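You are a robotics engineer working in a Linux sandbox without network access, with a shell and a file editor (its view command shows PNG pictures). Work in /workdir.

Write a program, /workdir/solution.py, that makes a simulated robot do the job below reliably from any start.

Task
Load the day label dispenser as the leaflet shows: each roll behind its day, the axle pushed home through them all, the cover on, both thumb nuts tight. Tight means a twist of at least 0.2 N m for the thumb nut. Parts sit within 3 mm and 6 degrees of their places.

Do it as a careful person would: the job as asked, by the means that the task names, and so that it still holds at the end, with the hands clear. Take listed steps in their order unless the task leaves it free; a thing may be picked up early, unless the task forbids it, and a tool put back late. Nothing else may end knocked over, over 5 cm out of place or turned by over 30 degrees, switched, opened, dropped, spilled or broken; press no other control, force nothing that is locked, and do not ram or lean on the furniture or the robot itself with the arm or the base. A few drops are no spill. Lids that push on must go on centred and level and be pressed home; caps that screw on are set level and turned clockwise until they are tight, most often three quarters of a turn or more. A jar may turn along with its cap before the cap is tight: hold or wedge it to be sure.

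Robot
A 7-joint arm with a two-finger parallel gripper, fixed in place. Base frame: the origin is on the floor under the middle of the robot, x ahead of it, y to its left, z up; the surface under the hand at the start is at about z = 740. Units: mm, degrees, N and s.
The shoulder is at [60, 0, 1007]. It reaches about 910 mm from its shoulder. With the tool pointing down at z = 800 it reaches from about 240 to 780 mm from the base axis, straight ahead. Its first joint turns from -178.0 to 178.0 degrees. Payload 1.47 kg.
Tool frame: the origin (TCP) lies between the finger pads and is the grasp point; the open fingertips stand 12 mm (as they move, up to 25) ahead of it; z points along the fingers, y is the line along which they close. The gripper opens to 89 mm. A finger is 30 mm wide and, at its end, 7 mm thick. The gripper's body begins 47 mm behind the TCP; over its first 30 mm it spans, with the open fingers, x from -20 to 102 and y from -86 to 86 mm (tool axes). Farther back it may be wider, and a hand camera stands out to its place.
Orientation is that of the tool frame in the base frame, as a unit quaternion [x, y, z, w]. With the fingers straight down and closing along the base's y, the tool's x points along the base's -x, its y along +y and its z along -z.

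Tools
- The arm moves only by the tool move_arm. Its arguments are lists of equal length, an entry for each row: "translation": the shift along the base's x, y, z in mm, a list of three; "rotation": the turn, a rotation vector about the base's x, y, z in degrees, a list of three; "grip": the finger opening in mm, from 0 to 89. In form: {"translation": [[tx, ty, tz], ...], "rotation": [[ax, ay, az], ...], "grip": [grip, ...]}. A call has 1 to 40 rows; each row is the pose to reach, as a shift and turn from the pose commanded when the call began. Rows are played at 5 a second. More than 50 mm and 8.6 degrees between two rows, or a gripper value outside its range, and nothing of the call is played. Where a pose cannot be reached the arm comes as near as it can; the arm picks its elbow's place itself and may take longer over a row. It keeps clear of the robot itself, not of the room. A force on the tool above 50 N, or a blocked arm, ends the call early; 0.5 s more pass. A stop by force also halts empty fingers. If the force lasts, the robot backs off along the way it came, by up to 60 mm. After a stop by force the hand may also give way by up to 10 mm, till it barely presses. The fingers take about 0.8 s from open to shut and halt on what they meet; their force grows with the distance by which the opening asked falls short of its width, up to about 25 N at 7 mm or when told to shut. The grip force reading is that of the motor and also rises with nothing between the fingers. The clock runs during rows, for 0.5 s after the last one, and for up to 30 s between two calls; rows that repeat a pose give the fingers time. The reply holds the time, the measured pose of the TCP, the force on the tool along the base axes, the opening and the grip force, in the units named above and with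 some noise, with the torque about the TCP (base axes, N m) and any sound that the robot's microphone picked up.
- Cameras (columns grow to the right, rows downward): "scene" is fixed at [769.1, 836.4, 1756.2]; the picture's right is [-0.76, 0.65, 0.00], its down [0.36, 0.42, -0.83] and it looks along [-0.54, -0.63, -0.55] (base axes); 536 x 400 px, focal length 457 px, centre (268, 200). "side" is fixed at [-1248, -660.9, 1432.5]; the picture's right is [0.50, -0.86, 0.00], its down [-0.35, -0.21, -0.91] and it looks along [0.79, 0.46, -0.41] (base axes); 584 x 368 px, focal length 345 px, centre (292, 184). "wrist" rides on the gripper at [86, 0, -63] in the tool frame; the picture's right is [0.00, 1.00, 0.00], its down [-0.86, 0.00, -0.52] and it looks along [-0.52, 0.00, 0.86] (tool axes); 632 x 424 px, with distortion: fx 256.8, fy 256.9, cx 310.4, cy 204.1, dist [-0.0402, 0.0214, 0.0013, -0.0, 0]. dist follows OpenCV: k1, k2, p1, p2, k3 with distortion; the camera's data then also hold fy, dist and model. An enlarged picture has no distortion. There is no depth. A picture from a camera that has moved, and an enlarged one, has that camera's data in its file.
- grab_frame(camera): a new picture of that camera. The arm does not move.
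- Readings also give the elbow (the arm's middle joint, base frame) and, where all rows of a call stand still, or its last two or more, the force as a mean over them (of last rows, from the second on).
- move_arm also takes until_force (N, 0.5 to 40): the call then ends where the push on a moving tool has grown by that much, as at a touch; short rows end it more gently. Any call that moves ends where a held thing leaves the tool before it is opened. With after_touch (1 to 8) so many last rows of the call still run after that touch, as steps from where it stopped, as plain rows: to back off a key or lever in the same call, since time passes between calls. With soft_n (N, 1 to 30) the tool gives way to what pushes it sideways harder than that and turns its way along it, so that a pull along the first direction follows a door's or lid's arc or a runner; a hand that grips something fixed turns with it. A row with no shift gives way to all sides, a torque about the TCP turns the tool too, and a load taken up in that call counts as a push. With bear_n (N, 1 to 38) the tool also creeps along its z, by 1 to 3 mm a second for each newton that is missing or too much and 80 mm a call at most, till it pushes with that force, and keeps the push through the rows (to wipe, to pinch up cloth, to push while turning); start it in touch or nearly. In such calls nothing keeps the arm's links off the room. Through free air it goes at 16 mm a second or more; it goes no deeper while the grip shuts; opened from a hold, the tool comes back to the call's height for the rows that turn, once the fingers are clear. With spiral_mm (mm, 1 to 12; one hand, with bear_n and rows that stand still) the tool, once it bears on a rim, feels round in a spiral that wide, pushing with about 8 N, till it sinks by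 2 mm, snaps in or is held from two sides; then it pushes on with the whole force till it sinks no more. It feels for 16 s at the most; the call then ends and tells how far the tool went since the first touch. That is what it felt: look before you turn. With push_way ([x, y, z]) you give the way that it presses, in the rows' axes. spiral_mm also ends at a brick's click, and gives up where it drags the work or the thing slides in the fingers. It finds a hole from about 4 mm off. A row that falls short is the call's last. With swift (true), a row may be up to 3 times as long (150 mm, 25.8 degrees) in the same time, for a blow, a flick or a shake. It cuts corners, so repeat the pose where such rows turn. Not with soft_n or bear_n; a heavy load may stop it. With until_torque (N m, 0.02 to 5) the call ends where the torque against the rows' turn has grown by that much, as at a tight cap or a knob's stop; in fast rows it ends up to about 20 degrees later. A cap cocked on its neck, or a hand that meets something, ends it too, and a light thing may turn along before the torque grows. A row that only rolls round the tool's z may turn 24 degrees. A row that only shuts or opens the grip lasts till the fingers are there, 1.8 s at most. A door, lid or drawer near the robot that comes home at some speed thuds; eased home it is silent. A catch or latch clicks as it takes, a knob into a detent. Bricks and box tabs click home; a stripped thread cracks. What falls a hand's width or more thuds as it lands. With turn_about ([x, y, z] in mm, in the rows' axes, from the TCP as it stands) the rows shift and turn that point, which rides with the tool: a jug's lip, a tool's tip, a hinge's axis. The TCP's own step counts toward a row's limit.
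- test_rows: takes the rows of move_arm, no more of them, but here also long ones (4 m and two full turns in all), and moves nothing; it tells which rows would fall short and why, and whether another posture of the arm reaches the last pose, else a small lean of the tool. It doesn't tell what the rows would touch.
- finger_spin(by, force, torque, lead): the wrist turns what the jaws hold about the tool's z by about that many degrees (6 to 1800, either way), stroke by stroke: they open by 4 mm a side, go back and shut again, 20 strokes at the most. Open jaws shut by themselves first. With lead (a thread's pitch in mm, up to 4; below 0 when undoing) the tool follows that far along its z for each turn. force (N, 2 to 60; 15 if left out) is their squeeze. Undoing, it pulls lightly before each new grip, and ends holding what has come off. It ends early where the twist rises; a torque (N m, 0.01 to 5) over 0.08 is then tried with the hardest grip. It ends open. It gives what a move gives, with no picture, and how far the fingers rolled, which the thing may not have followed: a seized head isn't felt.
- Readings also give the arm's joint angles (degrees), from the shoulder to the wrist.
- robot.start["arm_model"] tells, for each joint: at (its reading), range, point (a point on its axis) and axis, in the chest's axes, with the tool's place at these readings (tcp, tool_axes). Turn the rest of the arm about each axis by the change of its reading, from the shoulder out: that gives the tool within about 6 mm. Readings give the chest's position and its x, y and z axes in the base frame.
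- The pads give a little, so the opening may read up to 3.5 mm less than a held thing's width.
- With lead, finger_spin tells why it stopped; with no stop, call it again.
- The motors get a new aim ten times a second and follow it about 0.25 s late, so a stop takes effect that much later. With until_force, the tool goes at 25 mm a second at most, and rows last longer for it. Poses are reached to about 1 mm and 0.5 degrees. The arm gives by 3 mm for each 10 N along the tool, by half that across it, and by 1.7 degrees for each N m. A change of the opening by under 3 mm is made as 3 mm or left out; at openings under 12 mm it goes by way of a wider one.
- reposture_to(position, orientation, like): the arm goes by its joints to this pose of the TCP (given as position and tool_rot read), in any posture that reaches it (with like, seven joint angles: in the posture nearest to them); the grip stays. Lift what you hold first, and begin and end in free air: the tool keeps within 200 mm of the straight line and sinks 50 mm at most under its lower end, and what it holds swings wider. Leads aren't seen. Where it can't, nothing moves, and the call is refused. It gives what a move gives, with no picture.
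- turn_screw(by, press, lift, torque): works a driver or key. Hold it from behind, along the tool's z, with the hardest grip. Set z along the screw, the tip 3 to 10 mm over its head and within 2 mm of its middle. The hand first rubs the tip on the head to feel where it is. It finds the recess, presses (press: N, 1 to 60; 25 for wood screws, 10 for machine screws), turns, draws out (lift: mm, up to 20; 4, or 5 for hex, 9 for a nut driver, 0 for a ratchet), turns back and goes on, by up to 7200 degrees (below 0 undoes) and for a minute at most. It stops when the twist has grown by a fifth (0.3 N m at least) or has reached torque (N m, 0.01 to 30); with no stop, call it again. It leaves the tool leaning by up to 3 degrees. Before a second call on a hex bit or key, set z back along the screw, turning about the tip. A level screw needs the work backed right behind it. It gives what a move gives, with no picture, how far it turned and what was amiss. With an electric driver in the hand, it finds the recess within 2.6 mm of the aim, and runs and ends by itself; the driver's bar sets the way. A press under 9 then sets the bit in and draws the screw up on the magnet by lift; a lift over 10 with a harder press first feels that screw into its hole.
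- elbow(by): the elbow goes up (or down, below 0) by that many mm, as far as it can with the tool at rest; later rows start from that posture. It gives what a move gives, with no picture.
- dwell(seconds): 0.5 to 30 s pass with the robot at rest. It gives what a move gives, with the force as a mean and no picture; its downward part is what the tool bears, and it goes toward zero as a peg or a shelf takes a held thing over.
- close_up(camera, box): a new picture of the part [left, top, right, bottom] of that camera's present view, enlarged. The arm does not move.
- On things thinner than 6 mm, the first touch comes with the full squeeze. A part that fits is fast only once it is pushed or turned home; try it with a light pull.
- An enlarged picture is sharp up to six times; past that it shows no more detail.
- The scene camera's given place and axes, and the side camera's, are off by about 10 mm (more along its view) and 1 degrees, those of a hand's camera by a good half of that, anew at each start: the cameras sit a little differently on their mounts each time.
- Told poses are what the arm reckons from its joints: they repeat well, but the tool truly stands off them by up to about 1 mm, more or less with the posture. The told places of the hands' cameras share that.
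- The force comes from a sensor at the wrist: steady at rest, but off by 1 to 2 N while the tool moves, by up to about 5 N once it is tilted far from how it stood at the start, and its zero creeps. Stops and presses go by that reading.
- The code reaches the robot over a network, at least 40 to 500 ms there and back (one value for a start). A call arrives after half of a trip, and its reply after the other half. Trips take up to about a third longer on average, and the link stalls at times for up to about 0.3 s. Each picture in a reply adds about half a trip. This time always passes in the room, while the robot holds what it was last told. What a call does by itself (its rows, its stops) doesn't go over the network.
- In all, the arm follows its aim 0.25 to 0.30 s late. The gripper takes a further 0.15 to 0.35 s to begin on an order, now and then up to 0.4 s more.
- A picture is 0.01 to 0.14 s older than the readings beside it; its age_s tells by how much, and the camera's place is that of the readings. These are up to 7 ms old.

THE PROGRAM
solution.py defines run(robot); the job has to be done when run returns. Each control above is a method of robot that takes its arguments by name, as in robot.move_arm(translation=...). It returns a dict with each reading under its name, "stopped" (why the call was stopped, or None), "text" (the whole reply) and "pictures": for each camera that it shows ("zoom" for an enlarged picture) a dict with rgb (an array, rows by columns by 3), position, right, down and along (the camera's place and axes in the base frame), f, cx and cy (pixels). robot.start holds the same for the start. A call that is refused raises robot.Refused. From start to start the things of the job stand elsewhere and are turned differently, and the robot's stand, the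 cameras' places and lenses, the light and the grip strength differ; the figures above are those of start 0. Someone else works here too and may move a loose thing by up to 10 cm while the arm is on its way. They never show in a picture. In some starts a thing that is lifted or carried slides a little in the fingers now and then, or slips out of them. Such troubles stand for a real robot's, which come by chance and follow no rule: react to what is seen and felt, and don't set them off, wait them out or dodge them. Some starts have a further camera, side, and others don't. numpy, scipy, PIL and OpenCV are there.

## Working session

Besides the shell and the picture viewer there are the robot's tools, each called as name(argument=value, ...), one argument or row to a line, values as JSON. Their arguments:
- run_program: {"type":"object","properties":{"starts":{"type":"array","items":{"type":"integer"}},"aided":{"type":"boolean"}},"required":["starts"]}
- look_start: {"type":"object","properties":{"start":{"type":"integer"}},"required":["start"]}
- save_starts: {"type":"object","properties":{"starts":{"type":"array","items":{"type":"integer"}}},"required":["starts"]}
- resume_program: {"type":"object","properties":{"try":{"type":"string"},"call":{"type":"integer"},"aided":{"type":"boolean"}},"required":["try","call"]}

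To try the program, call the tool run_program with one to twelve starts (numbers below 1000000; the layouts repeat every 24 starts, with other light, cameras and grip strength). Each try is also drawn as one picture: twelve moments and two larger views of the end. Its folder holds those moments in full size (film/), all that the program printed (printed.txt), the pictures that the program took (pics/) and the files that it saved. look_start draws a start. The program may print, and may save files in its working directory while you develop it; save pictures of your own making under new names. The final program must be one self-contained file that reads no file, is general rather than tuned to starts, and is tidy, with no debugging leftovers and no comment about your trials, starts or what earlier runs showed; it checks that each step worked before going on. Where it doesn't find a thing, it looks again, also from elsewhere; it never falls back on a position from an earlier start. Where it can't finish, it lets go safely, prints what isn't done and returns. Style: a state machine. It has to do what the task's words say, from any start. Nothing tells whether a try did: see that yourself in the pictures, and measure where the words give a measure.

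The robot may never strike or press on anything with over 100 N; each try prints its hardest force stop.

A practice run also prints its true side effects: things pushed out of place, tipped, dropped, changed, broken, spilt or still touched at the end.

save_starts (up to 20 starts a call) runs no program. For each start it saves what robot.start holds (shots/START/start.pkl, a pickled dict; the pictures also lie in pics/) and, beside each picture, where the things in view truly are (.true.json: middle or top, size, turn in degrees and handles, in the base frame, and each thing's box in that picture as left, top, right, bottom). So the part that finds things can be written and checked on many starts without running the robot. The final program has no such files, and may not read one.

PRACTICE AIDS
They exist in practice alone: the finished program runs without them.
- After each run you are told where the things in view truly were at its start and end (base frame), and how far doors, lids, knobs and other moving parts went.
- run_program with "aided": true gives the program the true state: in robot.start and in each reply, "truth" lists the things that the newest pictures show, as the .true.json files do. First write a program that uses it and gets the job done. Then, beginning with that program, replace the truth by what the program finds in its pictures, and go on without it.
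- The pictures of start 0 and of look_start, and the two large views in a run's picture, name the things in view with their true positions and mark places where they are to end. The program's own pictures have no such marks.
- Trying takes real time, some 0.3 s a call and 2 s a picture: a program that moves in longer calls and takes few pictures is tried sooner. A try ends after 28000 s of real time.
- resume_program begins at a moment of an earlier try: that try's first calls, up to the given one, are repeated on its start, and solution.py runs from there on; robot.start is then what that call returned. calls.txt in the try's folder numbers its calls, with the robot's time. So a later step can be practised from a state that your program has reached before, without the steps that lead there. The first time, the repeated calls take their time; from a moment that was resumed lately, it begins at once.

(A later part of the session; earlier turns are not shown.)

```bash
cd /workdir && cat src/c_room.py src/d_parts.py src/d_spot.py
```

```text
def outside(excess):
    """The signed distance to a box, from how far a point lies beyond it along each axis."""
    return np.linalg.norm(np.maximum(excess, 0.0), axis=-1) + np.minimum(excess.max(-1), 0.0)


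def block(us, vs, zs):
    low, high = np.array([us, vs, zs], float).T
    return lambda points: outside(np.abs(points - (low + high) / 2) - (high - low) / 2)


def easel(foot):
    """The room behind the dispenser that is left to the leaflet, which leans back from v = foot."""
    def distance(points):
        u, v, z = np.moveaxis(points, -1, 0)
        return np.max([(v - foot) * 0.83 + z * 0.56, z - 275.0, -470.0 - u], axis=0)
    return distance


FIXTURES = [block((-122.5, 122.5), (-36, 56), (0, BASE_TOP)),
            block((-WALL_IN, WALL_IN), (-22.5, 22.5), (0, 36)),
            block((WALL_IN, WALL_OUT), (-WALL_HALF, WALL_HALF), (0, WALL_TOP)),
            block((-WALL_OUT, -WALL_IN), (-WALL_HALF, WALL_HALF), (0, WALL_TOP)),
            block((STUD_U - 3, STUD_U + 3), (-3, 3), (0, STUD_TOP)),
            block((-STUD_U - 3, -STUD_U + 3), (-3, 3), (0, STUD_TOP)),
            block((-400, -179), (-86, 65), (0, TRAY_TOP)),                       # the rolls' tray
            *[block((-396, -183), (v - 2, v + 2), (0, 14)) for v in (-73, -30, 12, 56)],
            block((-75, 75), (-107, -91), (0, 5)),                              # the cover's rest
            *[block((u - 5, u + 5), (-136, -66), (0, 12)) for u in (-80, 80)],
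            block((-75, 75), (93, 109), (0, 5)),                                # the axle's rest
            *[block((u - 6, u + 6), (89, 113), (0, 22)) for u in (-80, 80)],
            lambda points: points[..., 2] + 0.5]


def skin(xs, ys, zs, gap):
    """Points over the surface of a box."""
    spans = [np.linspace(a, b, int(np.ceil(abs(b - a) / gap)) + 1) for a, b in (xs, ys, zs)]
    grid = np.stack(np.meshgrid(*spans, indexing='ij'), -1)
    inner = np.zeros(grid.shape[:3], bool)
    inner[1:-1, 1:-1, 1:-1] = True
    return grid[~inner]


HAND_BODY = np.vstack([skin((-20, 20), (-50, 50), (-77, -47), 8), skin((-30, 30), (-52, 52), (-110, -77), 12),
                       skin((-52, 42), (-45, 45), (-150, -90), 14), skin((-45, 45), (-58, 45), (-290, -150), 22),
                       skin((70, 104), (-16, 16), (-84, -48), 8), skin((35, 80), (-8, 8), (-120, -78), 12)])


def finger_points(opening):
    tip, inner = tip_ahead(opening), opening / 2.0
    finger = [skin((-15, 15), (inner, inner + 7), (tip - 42, tip), 4)]
    for up, out in ((8, 12), (18, 14), (30, 18), (42, 23), (54, 28), (62, 37), (70, 45), (85, 42)):
        finger.append(skin((-8, 8), (inner + 7, inner + out), (tip - up, tip - up), 6))
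    finger = np.vstack(finger)
    return np.vstack([finger, finger * [1, -1, 1]])


def hand_points(opening):
    """Points over the gripper and wrist, in the tool frame."""
    return np.vstack([finger_points(opening), HAND_BODY])


def clearance(points, obstacles):
    """How far points of the dispenser frame stay from the obstacles."""
    return min(float(distance(points).min()) for distance in obstacles)


def lathe(*rings):
    """Points on circles about the first axis, each given as (place along it, radius)."""
    a = np.linspace(0.0, 2 * np.pi, 60, endpoint=False)
    return np.vstack([np.column_stack([np.full(len(a), x), r * np.cos(a), r * np.sin(a)]) for x, r in rings])


class Solid:
    """A convex piece of a part: a body of revolution about the first axis, or a box."""

    def __init__(self, points):
        self.points = points
        self.round = len(points) > 8
        low, high = points.min(0), points.max(0)
        self.middle, self.half = (low + high) / 2, (high - low) / 2
        along = np.linspace(low[0], high[0], int(self.half[0] / 4.0) + 2)
        self.skin = lathe(*[(x, self.half[1]) for x in along])[::5] if self.round else skin(*zip(low, high), 10.0)

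    def distance(self, points):
        q = np.abs(points - self.middle)
        if self.round:
            return outside(np.stack([q[..., 0], np.hypot(q[..., 1], q[..., 2])], -1) - self.half[:2])
        return outside(q - self.half)

    def outline(self, eye, gap):
        """Points along its outline as seen from the eye, and the outline's direction at each."""
        rays = unit(self.points - eye)
        facing = axis_frame(eye, rays.mean(0)).into(self.points)
        flat = (facing[:, 1:] / np.maximum(facing[:, :1], 1.0) * 1000.0).astype(np.float32)
        order = cv2.convexHull(flat, clockwise=False, returnPoints=False).ravel()
        loop = self.points[np.append(order, order[0])]
        run = np.append(0.0, np.cumsum(np.linalg.norm(np.diff(loop, axis=0), axis=1)))
        places = np.arange(gap / 2, run[-1], gap)
        piece = np.searchsorted(run, places) - 1
        along = unit(np.diff(loop, axis=0))[piece]
        return loop[piece] + along * (places - run[piece])[:, None], along


SHAPES = {
    'roll': [Solid(lathe(*[(s * (ROLL_HALF - k), ROLL_R - 0.7 + k) for s in (-1, 1) for k in (0.0, 0.7)]))],
    'axle': [Solid(lathe((-AXLE_HALF, KNOB_R - 2.2), (2.2 - AXLE_HALF, KNOB_R), (KNOB_LENGTH - AXLE_HALF, KNOB_R))),
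             Solid(lathe((KNOB_LENGTH - AXLE_HALF, ROD_R), (AXLE_HALF - 5.0, ROD_R), (AXLE_HALF, 3.0)))],
    'cover': [Solid(corners((-1, 1), (-1, 1), (-1, 0.5)) * COVER_HALF)],
    'nut': [Solid(lathe((-NUT_HALF, 7.0), (-2.5, NUT_R), (NUT_HALF, NUT_R)))],
}


class Part:
    """A loose part and its pose in the dispenser's frame, as far as that is known."""

    def __init__(self, kind, name, seat=None):
        self.kind, self.name, self.seat = kind, name, seat
        self.pose = None
        self.lost_at = None
        self.done = False

    def __str__(self):
        return self.kind if self.name == self.kind else '%s %s' % (self.name, self.kind)

    def lose(self):
        """Gives up its pose, keeping only where to begin the search."""
        if self.pose is not None:
            self.lost_at, self.pose = self.pose.origin, None

    @property
    def solids(self):
        return SHAPES[self.kind]

    @property
    def points(self):
        return np.vstack([solid.points for solid in self.solids])

    @property
    def skin(self):
        """Points all over it, a few mm apart."""
        return np.vstack([solid.skin for solid in self.solids])

    def distance(self, points, pose=None):
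        inside = (pose or self.pose).into(points)
        return np.min([solid.distance(inside) for solid in self.solids], axis=0)

    def around(self, pose, margin):
        """The corners of a box around the part at this pose."""
        return pose.out(corners(*zip(self.points.min(0) - margin, self.points.max(0) + margin)))

    def resting_height(self, pose):
        """How high its middle is if it lies like this on the table, the tray, the dispenser's base or the cover's rest."""
        u, v, _ = pose.origin
        if self.kind == 'cover':
            return 15.0 if abs(v + 101.0) < 35.0 and abs(u) < 80.0 else COVER_HALF[2]
        ground = TRAY_TOP if -400 < u < -179 and -86 < v < 65 else BASE_TOP if abs(u) < WALL_IN and -36 < v < 56 else 0.0
        return ground + pose.origin[2] - pose.out(self.points)[:, 2].min()

    def turn_onto(self, pose, goal):
        """The least turn, as a rotation vector, that makes the part at `pose` lie as at `goal`."""
        if self.kind == 'cover':
            return min((turn_between(pose.axes, goal.spun(angle * EZ).axes) for angle in (0, 180)), key=np.linalg.norm)
        axis, aim = pose.axes[:, 0], goal.axes[:, 0]
        aim = -aim if self.kind != 'axle' and axis @ aim < 0 else aim
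        across = np.cross(axis, aim)
        size = np.linalg.norm(across)
        return across / max(size, 1e-9) * np.degrees(np.arctan2(size, axis @ aim))

    def lies_at(self, pose, goal, distance=3.0, angle=6.0):
        return (np.linalg.norm(pose.origin - goal.origin) < distance
                and np.linalg.norm(self.turn_onto(pose, goal)) < angle)

    def likeness(self, view):
        """How much each pixel looks like this part; it falls by about one across its outline."""
        if self.kind == 'cover':
            gleam = ramp(view.rgb.min(2).astype(np.float32), 232.0, 248.0) * ramp(view.val, 1.04, 1.12)
            return np.maximum(view.hued(213, 25) * ramp(view.sat, 0.03, 0.17) * ramp(view.val, 0.4, 0.6), gleam)
        if self.kind in ('nut', 'axle'):
            return -0.6 * np.log(view.val + 0.1)
        if self.name == 'black':
            red, green, blue = cv2.split(view.colour)
            tinge = np.maximum(np.abs(green - red), np.abs(blue - green) - 0.03) / (view.val + 0.08)
            return (ramp(view.val, 0.75, 0.4) + ramp(view.val, 0.35, 0.1)) / 2.0 * ramp(tinge, 0.2, 0.06)
        return view.hued(*ROLL_HUES[self.name]) * ramp(view.sat, *((0.3, 0.55) if self.name == 'blue' else (0.1, 0.35)))


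ROLL_HUES = dict(HUES, brown=(23, 10))


def disc(pixels):
    return cv2.getStructuringElement(cv2.MORPH_ELLIPSE, (int(min(pixels, 120.0)) | 1,) * 2)


def tray_colour(view):
    return view.hued(188, 22) * ramp(view.sat, 0.08, 0.34)


def hidden(points, eye, obstacles, skip=0.0):
    """Which points have an obstacle between them and the eye, farther off than `skip`."""
    way = eye - points
    steps = np.arange(skip + 1.0, 150.0, 4.0)[:, None, None]
    along = points + np.minimum(steps, np.linalg.norm(way, axis=1)[:, None]) * unit(way)
    return np.any([(distance(along) < 0.8).any(0) for distance in obstacles], axis=0) if obstacles else np.zeros(len(points), bool)


def sharp_steps(profiles):
    """Profiles that fall at each sharp step of the given ones, up or down, and ignore soft shading."""
    slope = np.nan_to_num(np.diff(profiles, prepend=profiles[:, :1]))
    slope = gaussian_filter1d(slope, 1.5) - gaussian_filter1d(slope, 6.0)
    return 0.0 * profiles - 2.0 * np.cumsum(np.abs(slope), axis=1)


class Outline:
    """The visible outline of a part at a pose, and how an image falls across it within `reach` mm."""

    def __init__(self, view, image, part, pose, reach, obstacles):
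        eye = pose.into(view.camera.origin)
        points, along = [], []
        for solid in part.solids:
            p, t = solid.outline(eye, max(1.5, solid.half.max() / 50.0))
            alone = ~hidden(p, eye, [other.distance for other in part.solids if other is not solid])
            points.append(p[alone])
            along.append(t[alone])
        points, along = np.vstack(points), np.vstack(along)
        places = pose.out(points)
        keep = np.isfinite(view.sample(image, view.project(places)[None])[0]) & (view.camera.into(places)[:, 2] > 20.0)
        keep[keep] = ~hidden(places[keep], view.camera.origin, obstacles, 3.0)
        self.view, self.points = view, points[keep]
        if len(self.points) < 12:
            raise Trouble('too little of the %s is in view' % part)
        self.pixels = view.project(places[keep])
        normals = unit(view.project(pose.out(self.points + 0.2 * along[keep])) - self.pixels)[:, ::-1] * [1, -1]
        scale = view.f / view.camera.into(places[keep])[:, 2:]
        self.across = normals / scale
        span = max(min(0.15 * reach, 0.8), 1.5 / np.median(scale))
        self.offsets = np.arange(-reach - span, reach + 1.1 * span, span / 4.0)
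        self.profiles = view.sample(image, self.pixels[:, None] + self.offsets[:, None] * (normals * scale)[:, None])
        self.shiny = (part.kind == 'axle') & (self.points[:, 0] > KNOB_LENGTH - AXLE_HALF + 0.01)
        self.profiles[self.shiny] = sharp_steps(self.profiles[self.shiny])
        self.edge, self.fall = steps_along(-self.profiles, self.offsets, 4)
        lengthwise = np.diff(view.project(pose.out(self.points.mean(0) + [0 * EX, EX])), axis=0)[0]
        angle = np.arctan2(*normals.T) - np.arctan2(*lengthwise)
        self.side = np.round(angle / (np.pi / 2)).astype(int) % 4
        self.weight = 1.0 / np.sqrt(np.bincount(self.side)[self.side])

    def shifts(self, pose):
        """How far each point moves outward, in mm, if the part takes another pose."""
        return ((self.view.project(pose.out(self.points)) - self.pixels) * self.across).sum(1)

    def votes(self, shifts, blur):
        """For each row of shifts, how much of the shifted outline lies on edges, give or take `blur` mm."""
        gap = self.offsets[1] - self.offsets[0]
        edges = np.tanh(np.maximum(np.nan_to_num(self.profiles[:, :-8] - self.profiles[:, 8:]), 0.0) / 0.25)
        near = np.arange(-int(blur / gap), int(blur / gap) + 1) * gap / blur
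        edges = grey_dilation(edges, structure=-0.8 * np.abs(near)[None], mode='constant')
        places = np.round((shifts - self.offsets[4]) / gap).astype(int)
        inside = (places >= 0) & (places < edges.shape[1])
        values = edges[np.arange(len(edges)), np.clip(places, 0, edges.shape[1] - 1)] * inside
        return values @ self.weight / self.weight.sum()


SCATTER = np.random.default_rng(0).uniform(-1.0, 1.0, (4000, 6))


def fit_outline(part, pose, view, spread, obstacles=(), axes=np.eye(3), pivot=None, sides=3):
    """Moves the part until its outline lies on the edges in the view.

    `spread` tells how far it may be off: mm along and degrees about the `axes`.
    Gives the pose and the share of the outline found there, as a mean over its
    four sides, of which so many must show.  The axle is judged by its knob.
    """
    image = part.likeness(view)
    pivot = pose.origin if pivot is None else pivot
    pixel = 1.0 / view.scale_at(pivot)
    spread = np.append(spread, 0.1 + 0.6 * pixel)       # the last unknown is how much blur swells the outline

    def placed(x):
        spin = turn(axes @ (x * spread)[3:6])
        return Frame(pivot + axes @ (x * spread)[:3] + spin @ (pose.origin - pivot), spin @ pose.axes)

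    def gaps(x):
        return outline.shifts(placed(x)) + x[6] * spread[6] - outline.edge

    try:
        outline = Outline(view, image, part, pose, 1.3 * spread[:3].max() + 2.0, obstacles)
        slopes = np.array([outline.shifts(placed(step)) for step in np.eye(7)[:6]])
        best = np.zeros((1, 6))
        for scale in (1.0, 0.4, 0.15):
            tries = np.vstack([best, best[np.arange(len(SCATTER)) % len(best)] + scale * SCATTER])
            votes = outline.votes(tries @ slopes, 0.3 + 0.3 * scale * spread[:3].max()) - 0.02 * (tries ** 2).sum(1)
            best = tries[np.argsort(-votes)[:10]]
        x = np.append(best[0], 0.0)
        for reach in (2.0, 1.2, 1.0):
            reach = max(reach, 2.0 * pixel)
            outline = Outline(view, image, part, placed(x), reach, obstacles)
            weight = ramp(outline.fall, 0.03, 0.3) * outline.weight
            for _ in range(3):
                root = np.sqrt(weight / (1.0 + (gaps(x) / (0.1 + 0.2 * reach)) ** 2)) / 0.5
                x = least_squares(lambda x: np.append(root * gaps(x), 2.0 * x), x, max_nfev=3).x
    except Trouble:
        return pose, 0.0
    found = (outline.fall > 0.08) & (np.abs(gaps(x)) < max(0.8, 1.2 * pixel))
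    judged = ~outline.shiny if sides > 2 else np.ones_like(found)
    shares = [found[judged & (outline.side == k)].mean() for k in range(4) if (judged & (outline.side == k)).sum() >= 4]
    return placed(x), float(np.sum(shares) / max(len(shares), sides))


def work_area(view):
    """The pixels that look steeply enough at the table around the dispenser, less its day strip."""
    rows, cols = np.indices(view.free.shape)
    pixels = np.dstack([cols, rows])
    u, v, _ = view.on_level(pixels, 0.0).transpose(2, 0, 1)
    strip = view.outline(corners((-112, 112), (LABEL_V - 12, LABEL_V + 12), (LABEL_Z,)))
    return view.free & ~strip & (view.rays(pixels)[..., 2] < -0.6) & (u > -560) & (u < 325) & (v > -200) & (v < 430)


def patches(view, mask, smallest):
    """The convex outlines of a mask's patches, without lines and specks under `smallest` mm."""
    scale = view.f / view.camera.origin[2]
    mask = cv2.morphologyEx(mask.astype(np.uint8), cv2.MORPH_CLOSE, disc(5.0 * scale))
    outlines, _ = cv2.findContours(mask, cv2.RETR_EXTERNAL, cv2.CHAIN_APPROX_SIMPLE)
    mask = cv2.morphologyEx(cv2.drawContours(mask, outlines, -1, 1, -1), cv2.MORPH_OPEN, disc(smallest * scale))
    outlines, _ = cv2.findContours(mask, cv2.RETR_EXTERNAL, cv2.CHAIN_APPROX_SIMPLE)
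    return [cv2.convexHull(outline).astype(np.float32) for outline in outlines if cv2.contourArea(outline) > 10]


def dark_patches(view, area):
    plain = area & (tray_colour(view) < 0.25)
    return [patch for limit in (0.42, 0.55, 0.68) for patch in patches(view, plain & (view.val < limit), 13.0)]


def centre_of(outline):
    m = cv2.moments(outline)
    return np.array([m['m10'], m['m01']]) / m['m00']


UPRIGHT = [EZ]
LEVEL = [level(heading) for heading in range(-80, 91, 10)]


def match_patch(view, part, points, patch, axes):
    """The axis with which a round body at rest covers a patch best: (overlap, pose)."""
    best, middle = (0.0, None), centre_of(patch)
    for axis in axes:
        pose = axis_frame(view.on_level(middle, 20.0), axis)
        height = KNOB_R if part.kind == 'axle' else part.resting_height(pose)
        pose = Frame(view.on_level(middle, height), pose.axes)
        shape = cv2.convexHull(view.project(pose.out(points)).astype(np.float32))
        shift = middle - centre_of(shape)
        shared = cv2.intersectConvexConvex(shape + shift.astype(np.float32), patch)[0]
        overlap = shared / (cv2.contourArea(shape) + cv2.contourArea(patch) - shared)
        if overlap > best[0]:
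            best = (overlap, Frame(view.on_level(middle + shift, height), pose.axes))
    return best


def spot_roll(view, area, part):
    found = []
    for patch in patches(view, area & (part.likeness(view) > (0.2 if part.name == 'black' else 0.4)), 10.0):
        if part.name in ('brown', 'orange'):
            inside = cv2.fillConvexPoly(np.zeros(area.shape, np.uint8), patch.astype(np.int32), 1).astype(bool)
            if (np.percentile(view.val[inside & (view.sat > 0.1)], 70) > 0.88) != (part.name == 'orange'):
                continue
        found += [match_patch(view, part, part.points, patch, axes) for axes in (LEVEL, UPRIGHT)]
    return [match for match in found if match[0] > 0.65]


def spot_nut(view, area, part):
    found = []
    for patch in dark_patches(view, area):
        overlap, pose = match_patch(view, part, part.points, patch, LEVEL)
        found += [match_patch(view, part, part.points, patch, UPRIGHT), (overlap - 0.1, pose)]
    return [match for match in found if match[0] > 0.6]


def spot_axle(view, area, part):
    """Looks for a knob from which a dark-flanked rod leads away."""
    found = []
    knob = part.solids[0]
    shade = np.log(view.val + 0.1)
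    headings = np.radians(np.arange(0.0, 360.0, 0.5))[:, None]
    along = np.arange(16.0, 240.0, 4.0)

    def lane(start, side):
        x, y = along * np.cos(headings) - side * np.sin(headings), along * np.sin(headings) + side * np.cos(headings)
        return view.sample(shade, view.project(start + np.dstack([x, y, np.broadcast_to(-AXLE_DIP * along, x.shape)])))

    for patch in dark_patches(view, area):
        overlap, pose = match_patch(view, part, knob.points - knob.middle, patch, LEVEL)
        if overlap < 0.5:
            continue
        evidence = np.minimum(*[lane(pose.origin, s * 12.0) - np.minimum(lane(pose.origin, s * 3.0), lane(pose.origin, s * 5.5))
                                for s in (-1, 1)])
        seen = np.isfinite(evidence).mean(1) > 0.55
        score = np.where(seen, np.mean(np.nan_to_num(np.clip(evidence / 0.12, -1, 1), nan=0.4), axis=1), 0.0)
        score = np.convolve(np.tile(score, 3), np.ones(3) / 3, 'same')[len(score):-len(score)]
        axis = unit(level(np.degrees(headings[score.argmax(), 0])) - AXLE_DIP * EZ)
        found.append((score.max(), axis_frame(pose.origin - knob.middle[0] * axis, axis)))
    return [match for match in found if match[0] > 0.3]


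def spot_cover(view, area, part):
    """Looks for a bluish rectangle."""
    image = part.likeness(view) * ramp(view.sat, 0.45, 0.3)
    image[view.outline(corners((-WALL_OUT, WALL_OUT), (-30, 30), (0, 60)))] = 0.0
    image[~area] = np.nan
    res, steps = 2.0, np.arange(-400.0, 401.0, 2.0)
    inner = (2 * COVER_HALF[:2] / res).astype(int) | 1
    best = (0.0, None)
    for heading in np.arange(-90.0, 90.0, 2.0):
        frame = flat_frame(view.camera.origin * [1, 1, 0], heading)
        flat = np.nan_to_num(view.plan(image, frame, steps, steps, 16.0), nan=0.4)
        sums = [cv2.boxFilter(flat, -1, tuple(map(int, size)), normalize=False, borderType=cv2.BORDER_CONSTANT)
                for size in (inner, inner + 8)]
        score = (2 * sums[0] - sums[1]) / inner.prod()
        row, col = np.unravel_index(score.argmax(), score.shape)
        if score[row, col] > best[0]:
            best = (score[row, col], Frame(frame.out([steps[col], steps[row], 15.0]), frame.axes))
    return [best] if best[0] > 0.45 else []


def spot(view, part):
    """Where in an overview the part might be, the likeliest pose first."""
    finder = {'roll': spot_roll, 'axle': spot_axle, 'cover': spot_cover, 'nut': spot_nut}[part.kind]
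    poses = []
    for _, pose in sorted(finder(view, work_area(view), part), key=lambda match: -match[0]):
        if not any(part.lies_at(pose, other, 8.0, 30.0) for other in poses):
            poses.append(pose)
    return poses
```

```bash
cd /workdir && cat src/e_grips.py src/f_run.py; sed -n 1,300p src/e_job.py
```

```text
WIDTH = {'roll': 2 * ROLL_R, 'axle': 2 * ROD_R, 'cover': 2 * COVER_HALF[1], 'nut': 2 * NUT_R}
SLACK = {'roll': 12.0, 'axle': 14.0, 'cover': 8.0, 'nut': 12.0}
NUT_UPRIGHT = axis_frame(np.zeros(3), EZ).inverse()


def pinch(x, bottom, heading, lean, width):
    """The tool with its fingertips over x and their lowest corner at the height `bottom`."""
    tips = Frame([x, 0.0, bottom + 15.0 * abs(np.sin(np.radians(lean)))], attitude(heading, lean))
    return tips.backed(tip_ahead(width))


def nut_pinch(heading, lean):
    """A grip on an upright nut; a leaning one has a corner of the pads at the nut's axis."""
    ahead = 12.0 * np.clip(lean / 35.0, -1.0, 1.0) * np.cos(np.radians(lean))
    return flat_frame(np.zeros(3), heading).carry(pinch(ahead, 3.0 - NUT_HALF, 0.0, lean, WIDTH['nut']))


def in_sight(tool, point):
    return unit(tool.into(point) - LENS) @ LENS_ALONG > np.cos(np.radians(36.0))


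def grips(kind, anywhere=False):
    """The ways to hold a part, as (cost, the tool in the part's frame)."""
    width = WIDTH[kind]
    if kind == 'roll':
        return [(0.5 * abs(x) + heading / 60.0, pinch(x, -11.0, heading, lean, width)) for heading in (0, 180)
                for lean in (0, 8, 16, 24, 32, 45, -8, -16, -24, -32, -45) for x in (0, 2, -2, 4, -4, 7, -7)]
    if kind == 'axle':
        places, middle = ((-70, -48, -24, 0, 24, 48), -24) if anywhere else ((-72, -80, -64, -88, -93, -50), -72)
        return [(0.2 * abs(x - middle) + heading / 30.0, pinch(x, -6.0, heading, lean, width)) for heading in (0, 180)
                for lean in (0, 8, 16, 24, 32, 40, 48, 56, -8, -16, -24) for x in places
                if x - 0.4 * abs(lean) > KNOB_LENGTH - AXLE_HALF + 17.5]
    if kind == 'cover':
        ways = [(x * side, side, pinch(x * side, bottom, 90 - 90 * side, lean, width)) for side in (1, -1)
                for lean in (0, 7, 14, 21, 28, 35, -7, -14) for x in range(-75, 76, 15) for bottom in (-7.0, -1.8)]
        return [(0.25 * abs(x) + 60.0 * (not in_sight(tool, side * COVER_HALF * EX)), tool) for x, side, tool in ways]
    return [(0.0, NUT_UPRIGHT.carry(nut_pinch(0.0, lean))) for lean in range(-45, 61, 5)]


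def knob_grips():
    """The ways to hold the axle's knob that keep the fingers off the wall when it is home."""
    return [(0.0, pinch(KNOB_LENGTH - AXLE_HALF - 18.0, -12.0, heading, lean * (1 - heading / 90), 2 * KNOB_R))
            for heading in (0, 180) for lean in (0, 10, 20, 30)]


def alike(kind):
    """The turns that leave a part looking the same, as (costs, matrices)."""
    if kind == 'cover':
        return np.array([0.0, 60.0]), np.array([np.eye(3), turn(180.0 * EZ)])
    spins = turn(np.outer(np.arange(-180.0, 180.0, 5.0), EX))
    if kind == 'axle':
        return np.zeros(len(spins)), spins
    return np.repeat([0.0, 60.0], len(spins)), np.vstack([spins, turn(180.0 * EZ) @ spins])


class Spot:
    """A pose at which a part is taken or left, with the ways in and out and what stands around it."""

    def __init__(self, room, kind, pose, obstacles, ways, width):
        self.room, self.pose, self.ways = room, pose, ways
        self.obstacles = [distance for distance in obstacles if distance(pose.origin[None])[0] < 420.0]
        self.costs, turns = alike(kind)
        self.axes = pose.axes @ turns
        self.points = np.vstack([hand_points(width + SLACK[kind]), finger_points(width)])

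    def tools(self, grip):
        """The tool poses within reach that give this grip here, the most upright first."""
        p, R = self.pose.origin + self.axes @ grip.origin, self.axes @ grip.axes
        tilt = np.degrees(np.arccos(np.clip(-R[:, 2, 2], -1.0, 1.0)))
        axes = self.room.axes @ R
        good = tilt < 62.0
        for way in [np.zeros(3)] + self.ways:
            good &= in_reach(self.room.out(p + way), axes, 1.0)
        cramped = np.maximum(300.0 - stretch(self.room.out(p), axes), 0.0)
        cost = self.costs + tilt + 0.03 * np.abs(wrist_roll(self.room.out(p), axes)) + 0.05 * cramped
        return [(cost[i], Frame(p[i], R[i])) for i in np.argsort(cost) if good[i]][:8]

    def best(self, tools, limit):
        """The best of these tool poses, with tight room counted against it: (cost, pose)."""
        best = (limit, None)
        for cost, tool in tools:
            if cost >= best[0]:
                break
            gap = clearance(np.vstack([tool.moved(k * self.ways[0]).out(self.points) for k in (0.0, 0.25, 0.5)]), self.obstacles)
            if gap > 0.3:
                best = min(best, (cost + 4.0 * max(0.0, 3.5 - gap) ** 2, tool), key=lambda option: option[0])
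        return best


def plan_grip(choices, take, leave):
    """The best grip that works at both spots: (tool where the part is taken, tool where it is left)."""
    options = [(cost, take.tools(grip), leave.tools(grip)) for cost, grip in choices]
    options = [(cost + first[0][0] + last[0][0], cost, first, last) for cost, first, last in options if first and last]
    best = (400.0, None)
    for least, cost, first, last in sorted(options, key=lambda option: option[0]):
        if least >= best[0]:
            break
        take_cost, take_tool = take.best(first, best[0] - cost - last[0][0])
        if take_tool is not None:
            leave_cost, leave_tool = leave.best(last, best[0] - cost - take_cost)
            if leave_tool is not None:
                best = (cost + take_cost + leave_cost, (take_tool, leave_tool))
    return best[1]


def run(robot):
    job, state = Job(robot), 'locate'
    while state != 'done':
        try:
            state = getattr(job, state)()
        except (Trouble, robot.Refused) as trouble:
            state = job.setback(trouble, 'recover') if state != 'give_up' else 'done'


SEAT_AXLE = axis_frame([AXLE_HALF - KNOB_LENGTH - WALL_OUT, 0.0, BORE_Z], EX)
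AXLE_AT_BORE = -WALL_OUT - AXLE_HALF       # the axle's middle when its tip is at the wall
AXLE_BORNE = -96.0                         # from here on the dispenser bears it without the hand
COVER_Z, NUT_Z, NUT_START_Z, THREAD_PITCH = 81.0, 92.0, 98.0, 1.0
WAIT = {'roll': 84.0, 'axle': 40.0, 'cover': 26.0, 'nut': 18.0}
LIFT = 60.0
SNUG, TIGHT = 0.1, 0.2                     # N m: a nut that has reached the cover, and one that is tight

STATIONS = [(-280, 40), (-50, 170), (30, -70), (-300, 230), (170, 170), (-430, -30), (190, -60), (-80, 320)]
STANDS = {
    'roll': [axis_frame([u, v, 30.0], EX) for u in (-210, -250, -290, -330, -370) for v in (35, -51)]
    + [axis_frame([u, v, ROLL_R], EX) for u in (-140, -80, -200, -20) for v in (120, 170, 230)],
    'axle': [axis_frame([u, v, 8.0], level(heading) - AXLE_DIP * EZ) for u in (-60, -140, 0) for v in (170, 220)
             for heading in (0, 180, 30, 150, -30, -150, 60, 120, -60, -120)],
    'cover': [flat_frame([0.0, -101.0, 15.0], 0.0)] + [flat_frame([u, 180.0, 3.0], 0.0) for u in (-60, 0)],
    'nut': [axis_frame([u, v, NUT_HALF], EZ) for u in (-150, -90, -210) for v in (160, 220)],
}
LOOSE = {'roll': (8, 8, 1, 1, 1, 8), 'axle': (8, 8, 1, 0.01, 0.1, 3),        # how far a part may be from where it was seen
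         'cover': (10, 10, 2, 1, 5, 3), 'nut': (8, 8, 1, 0.5, 0.5, 8)}
SURE = {'roll': 0.65, 'axle': 0.5, 'cover': 0.8, 'nut': 0.7}                 # the share of its outline that must be found
SEATED = {'roll': (200.0, 0.0, (5, 5, 1, 0.1, 2, 6)),                        # for a part in its place: the distance and
          'axle': (190.0, 0.35, (10, 2.5, 1, 0.01, 0.1, 0.1)),               # slant of the look, and how far it may be off
          'cover': (260.0, 0.0, (6, 6, 0.5, 1, 1, 2)), 'nut': (190.0, 0.6, (1, 1, 7, 0.1, 0.1, 0.1))}
REDO = {'roll': 'take', 'axle': 'push_axle', 'cover': 'take', 'nut': 'tighten'}
MOST_SETBACKS = 8


def ring(radius, count=6):
    return [radius * level(360.0 * k / count) for k in range(count)]


def in_bore(pose):
    """Whether the axle at this pose has its tip inside the dispenser."""
    u, v, z = pose.out(AXLE_HALF * EX)
    return pose.axes[0, 0] > 0.97 and -WALL_OUT - 8.0 < u < WALL_OUT + 15.0 and np.hypot(v, z - BORE_Z) < 20.0


class Job:
    """The state machine: each state is a method that returns the next state's name."""

    def __init__(self, robot):
        self.robot = robot
        self.hand = Hand(robot)
        self.eye = Eye(robot, self.hand)
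        self.frame = None
        self.axle = Part('axle', 'axle', SEAT_AXLE)
        self.cover = Part('cover', 'cover', flat_frame(COVER_Z * EZ, 0.0))
        self.parts = ([Part('roll', day, axis_frame([u, 0.0, BORE_Z], EX)) for day, u in zip(DAYS, BAY_U)]
                      + [self.axle, self.cover]
                      + [Part('nut', end, axis_frame([u, 0.0, NUT_Z], EZ)) for end, u in (('MON', STUD_U), ('SUN', -STUD_U))])
        self.part = None        # the part that is being fitted
        self.held = None        # its pose in the tool frame while the hand holds it
        self.source = None      # the pose in which the hand took it
        self.target = None      # the pose in which the hand is to leave it
        self.stand = None       # where it is to be set aside, if it cannot go straight to its place
        self.inspected = False
        self.setbacks = {}

    # Moving, in the dispenser's frame.

    @property
    def tool(self):
        return self.frame.holding(self.hand.frame)

    @property
    def aim(self):
        return self.frame.holding(Frame(self.hand.aim_p, self.hand.aim_R))

    def reaches(self, tool, margin=0.0):
        pose = self.frame.carry(tool)
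        return in_reach(pose.origin, pose.axes, margin)

    def obstacles(self, but=None):
        """Distance functions for the fixtures and for all parts whose places are known."""
        foot = -150.0
        if self.cover.pose is not None:
            foot = min(foot, self.cover.pose.out(self.cover.points)[:, 1].min() - 18.0)
        return FIXTURES + [easel(foot)] + [part.distance for part in self.parts if part.pose is not None and part is not but]

    def to(self, tool, **options):
        """Goes straight to a tool pose; tells whether it got there."""
        pose = self.frame.carry(tool)
        arrived = self.hand.line(pose.origin, pose.axes, **options)
        self.check_hold()
        return arrived

    def move(self, tool, **options):
        """Goes straight to a tool pose where nothing should be in the way."""
        if not self.to(tool, **options):
            raise Trouble('the hand was stopped: %s' % (self.hand.reply['stopped'] or 'out of reach'))

    def touch(self, tool, force, step):
        """Goes toward a tool pose until something firm is in the way; gives the distance left."""
        for _ in range(4):
            start = self.aim.origin
            if self.to(tool, step=step, until_force=force):
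                return 0.0
            if np.linalg.norm(self.aim.origin - start) < 2.0:
                break
            step = min(step, 1.0)
        return float(np.linalg.norm(tool.origin - self.aim.origin))

    def go(self, tool, grip=None, lowest=140.0):
        """Travels to a tool pose, just high enough for the hand and what it holds to pass over everything."""
        pose = self.frame.carry(tool)
        points = hand_points(max(self.hand.width, grip or 0.0))[::4]
        if self.held is not None:
            points = np.vstack([points, self.held.out(self.part.skin)])
        obstacles = self.obstacles(self.part if self.held is not None else None)
        for height in lowest + np.arange(0.0, 150.0, 25.0):
            legs = self.hand.route(pose.origin, pose.axes, self.frame.origin[2] + height)
            swept = np.vstack([Frame(p, R).out(points) for p, R in legs[0][-1:] + legs[1]])
            if clearance(self.frame.into(swept), obstacles) > 16.0:
                break
        self.hand.travel(legs, grip)
        self.check_hold()

    def check_hold(self):
        if self.held is not None and not self.hand.squeezing:
            raise Trouble('the %s has left the fingers' % self.part)

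    def vantage(self, target, distance, sight=-EZ, heading=None, off_axis=12.0):
        """A safe tool pose that shows the target, as nearly along `sight` as can be."""
        outward = azimuth(self.frame.out(target)) - self.frame.heading
        sight = unit(np.asarray(sight, float))
        wanted, weight = (self.tool.heading, 0.08) if heading is None else (heading, 0.5)
        options = []
        for roll in range(-135, 136, 15):
            for lean in range(-10, 61, 10):
                for side in (-20, -10, 0, 10, 20):
                    R = attitude(outward + roll, lean, side)
                    tool = Frame(viewpoint(target, distance, R, off_axis), R)
                    if self.reaches(tool, 3.0):
                        off = np.degrees(np.arccos(np.clip(unit(target - tool.out(LENS)) @ sight, -1, 1)))
                        options.append((off + weight * abs(wrap(outward + roll - wanted)) + 0.2 * abs(side), tool))
        for _, tool in sorted(options, key=lambda option: option[0]):
            if tool.origin[2] > 105.0 and clearance(tool.out(hand_points(OPEN)), self.obstacles()) > 25.0:
                return tool
        raise Trouble('no place from which to look')

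    # Looking at parts.

    def view_of(self, part, pose, margin):
        """A picture enlarged to where the part should be; of the axle, to its knob's end."""
        if part.kind == 'axle' and self.held is None:
            return self.eye.look(pose.out(corners((-AXLE_HALF - margin, -50.0), (-20.0 - margin, 20.0 + margin), (0.0,))))
        return self.eye.look(part.around(pose, margin))

    def measure(self, part, guess, view, spread, axes=np.eye(3), pivot=None, sides=3):
        """Fits the part to the view: (pose, share of its outline found)."""
        if pivot is None and part.kind == 'axle':
            pivot = guess.out(part.solids[0].middle)
        return fit_outline(part, guess, view, spread, self.obstacles(part), axes, pivot, sides)

    def confirm(self, part, guess):
        """Enlarges a likely place in an overview: the part's pose if it is there."""
        others = [other.distance for other in self.parts if other.pose is not None and other is not part]
        if clearance(guess.out([part.solids[0].middle]), FIXTURES[:4] + others) < 0.0:
            return None
        pose, share = self.measure(part, guess, self.view_of(part, guess, 15.0), LOOSE[part.kind])
        nested = any(part.lies_at(pose, nest, 12.0, 15.0) for nest in self.nests(part))
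        return pose if share > SURE[part.kind] + 0.05 and (nested or clearance(pose.out(part.skin), FIXTURES[:4]) > -6.0) else None

    def nests(self, part):
        """The poses in which the part may rest in the dispenser, its own place first."""
        if part.kind == 'axle':
            return [part.seat.moved(-back * EX) for back in range(0, 106, 15)]
        return [part.seat] + [other.seat for other in self.parts if other.kind == part.kind and other is not part and not other.done]

    def seated(self, part):
        """Looks at the part's place, from other sides if need be; tells whether it sits right."""
        distance, slant, spread = SEATED[part.kind]
        part.lost_at, part.pose = part.seat.origin, None
        for across in (0.0, 0.45, -0.45):
            self.go(self.vantage(part.seat.out(part.solids[0].middle), distance, (slant, across, -1.0)))
            pose, share = self.measure(part, part.seat, self.view_of(part, part.seat, 12.0), spread)
            if share > SURE[part.kind] - 0.1:
                part.pose = pose
                if part.lies_at(pose, part.seat):
                    return True
        if part.pose is None:
            raise Trouble('the %s is not seen in its place' % part)
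        return False

    def look_before_taking(self, part):
        """Measures the part from close above; where it can, it takes the height from what it lies on."""
        view = self.view_of(part, part.pose, 12.0)
        spread = np.array(LOOSE[part.kind], float)
        pose, share = self.measure(part, part.pose, view, spread + 8.0 * np.eye(6)[2])
        if share < SURE[part.kind]:
            raise Trouble('the %s is no longer where it was' % part)
        drop = pose.origin[2] - part.resting_height(pose)
        if part.kind in ('roll', 'nut') and abs(drop) < 6.0:
            ray = pose.origin - view.camera.origin
            pose, _ = self.measure(part, pose.moved(-drop * ray / ray[2]), view, (2, 2, 0.1, 0.5, 0.5, 3))
        part.pose = pose

    def look_in_hand(self):
        """Measures how the part lies between the fingers now."""
        part, tool = self.part, self.tool
        pivot = tool.out(EZ * (tip_ahead(self.hand.width) - 6.0))
        view = self.view_of(part, tool.carry(self.held), 12.0)
        (pose, share), (slid, slid_share) = (self.measure(part, tool.carry(self.held), view, spread, tool.axes, pivot, 2)
                                             for spread in ((3, 1.5, 3, 0.3, 1, 0.3), (12, 1.5, 12, 0.3, 20, 0.3)))
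        if max(share, slid_share) < min(SURE[part.kind], 0.65):
            raise Trouble('the %s is not seen in the fingers' % part)
        self.held = self.squared(tool.holding(slid if slid_share > share + 0.12 else pose))

    def tool_for(self, goal):
        """The tool pose that brings the held part to the goal with the least turn from the planned one."""
        rough = Frame(goal.origin, self.target.axes @ self.held.axes)
        exact = Frame(goal.origin, turn(self.part.turn_onto(rough, goal)) @ rough.axes)
        return exact.carry(self.held.inverse())

    # States: getting one's bearings.

    def locate(self):
        """Finds the day strip, first from where the hand stands, then from above."""
        hand = self.hand
        everywhere = np.arange(0.0, 360.0, 5.0)

        def search():
            view = self.eye.look()
            return find_strip(view, np.append(view.camera.origin[:2], TABLE_NOMINAL), 600.0, everywhere, 4.0)

        score, guess = search()
        first = azimuth(guess.origin if score > 0.12 else hand.p)
        radius = np.linalg.norm((guess.origin - SHOULDER)[:2]) if score > 0.35 else 560.0
        for offset in (0, 35, -35, 70, -70, 105, -105):
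            p = SHOULDER + np.clip(radius - 80.0, 420.0, 600.0) * level(first + offset)
            p[2] = TABLE_NOMINAL + 345.0
            hand.travel(hand.route(p, attitude(first + offset, 25.0), p[2]), OPEN)
            score, guess = search()
            if score > 0.45:
                view = self.eye.look(guess.out(corners((-170, 170), (-10, 100), (BASE_TOP,))))
                score, frame = find_strip(view, guess.origin, 170.0, guess.heading + np.arange(-6, 7), 1.5)
                if score > 0.5:
                    self.frame = frame
                    return 'calibrate'
        raise Trouble('the dispenser was not found')

    def calibrate(self):
        """Views the day strip from all round, for the camera's mount and the dispenser's frame."""
        strip = np.array([0.0, LABEL_V, BASE_TOP])
        outward = wrap(azimuth(self.frame.origin) - self.frame.heading)
        views, guesses = [], []
        for roll, distance, sight, off_axis in ((0, 230, (0, -0.1, -1), 5), (60, 330, (0.5, 0, -1), 18),
                                                (130, 210, (0, -0.6, -1), 0), (90, 220, (-0.4, -0.1, -1), 12),
                                                (0, 320, (0, 0.2, -1), 22), (-60, 210, (0.3, -0.5, -1), 10),
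                                                (-130, 300, (0, -0.3, -1), 5), (-90, 220, (0, 0.1, -1), 15)):
            self.go(self.vantage(strip, distance, sight, outward + roll, off_axis), lowest=220.0)
            view = self.eye.look(self.frame.out(corners((-120, 120), (25, 63), (BASE_TOP,))))
            score, guess = find_strip(view, self.frame.out(strip * [1, 1, 0]), 125.0,
                                      self.frame.heading + np.arange(-3, 3.1, 0.5), 1.0)
            if score > 0.2 and np.linalg.norm(guess.origin - self.frame.origin) < 25.0:
                views.append(view)
                guesses.append(guess)
        if len(views) < 5:
            raise Trouble('the day strip was not seen from enough sides')
        mount, frame, share, shift = calibrate(views, guesses)
        if share < 0.55 or shift > 2.0:
            raise Trouble('the views of the day strip do not agree')
        self.eye.mount, self.eye.within, self.frame = mount, frame, frame
        return 'choose'

    def choose(self):
        """Picks the next part in the leaflet's order, and what to do about it."""
        part = self.part = next((part for part in self.parts if not part.done), None)
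        if part in (self.axle, None) and not self.inspected:
            return 'inspect'
        if part is None:
            return 'finish'
        if part.pose is None:
            return 'survey'
        if part.kind == 'axle':
            return 'push_axle' if in_bore(part.pose) else 'take'
        if part.kind == 'nut':
            return 'tighten' if part.lies_at(part.pose, part.seat, 9.0, 15.0) else 'take'
        return 'check' if part.lies_at(part.pose, part.seat) else 'take'

    def survey(self):
        """Looks over the table, station by station, for all parts whose places are not known."""
        wanted, tries = self.part, self.setbacks.get(self.part, 0)
        stations = [np.array([u, v, 0.0]) + min(tries, 1) * 60.0 * level(130.0 * tries) for u, v in STATIONS]
        if wanted.lost_at is not None:
            stations.insert(0, wanted.lost_at * [1, 1, 0])
        for number, station in enumerate(stations):
            missing = [part for part in self.parts if part.pose is None]
            if not missing or (wanted not in missing and (number >= 3 or tries)):
                break
            self.go(self.vantage(station, 400.0, off_axis=10.0), OPEN, lowest=200.0)
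            self.eye.tint = None
            view = self.eye.look()
            self.eye.tint = view.white
            for part in missing:
                guesses = spot(view, part)[:8]
                if part.lost_at is not None and np.hypot(*station[:2]) < 260.0:
                    guesses += self.nests(part)[:None if part.kind == 'axle' else 1]
```

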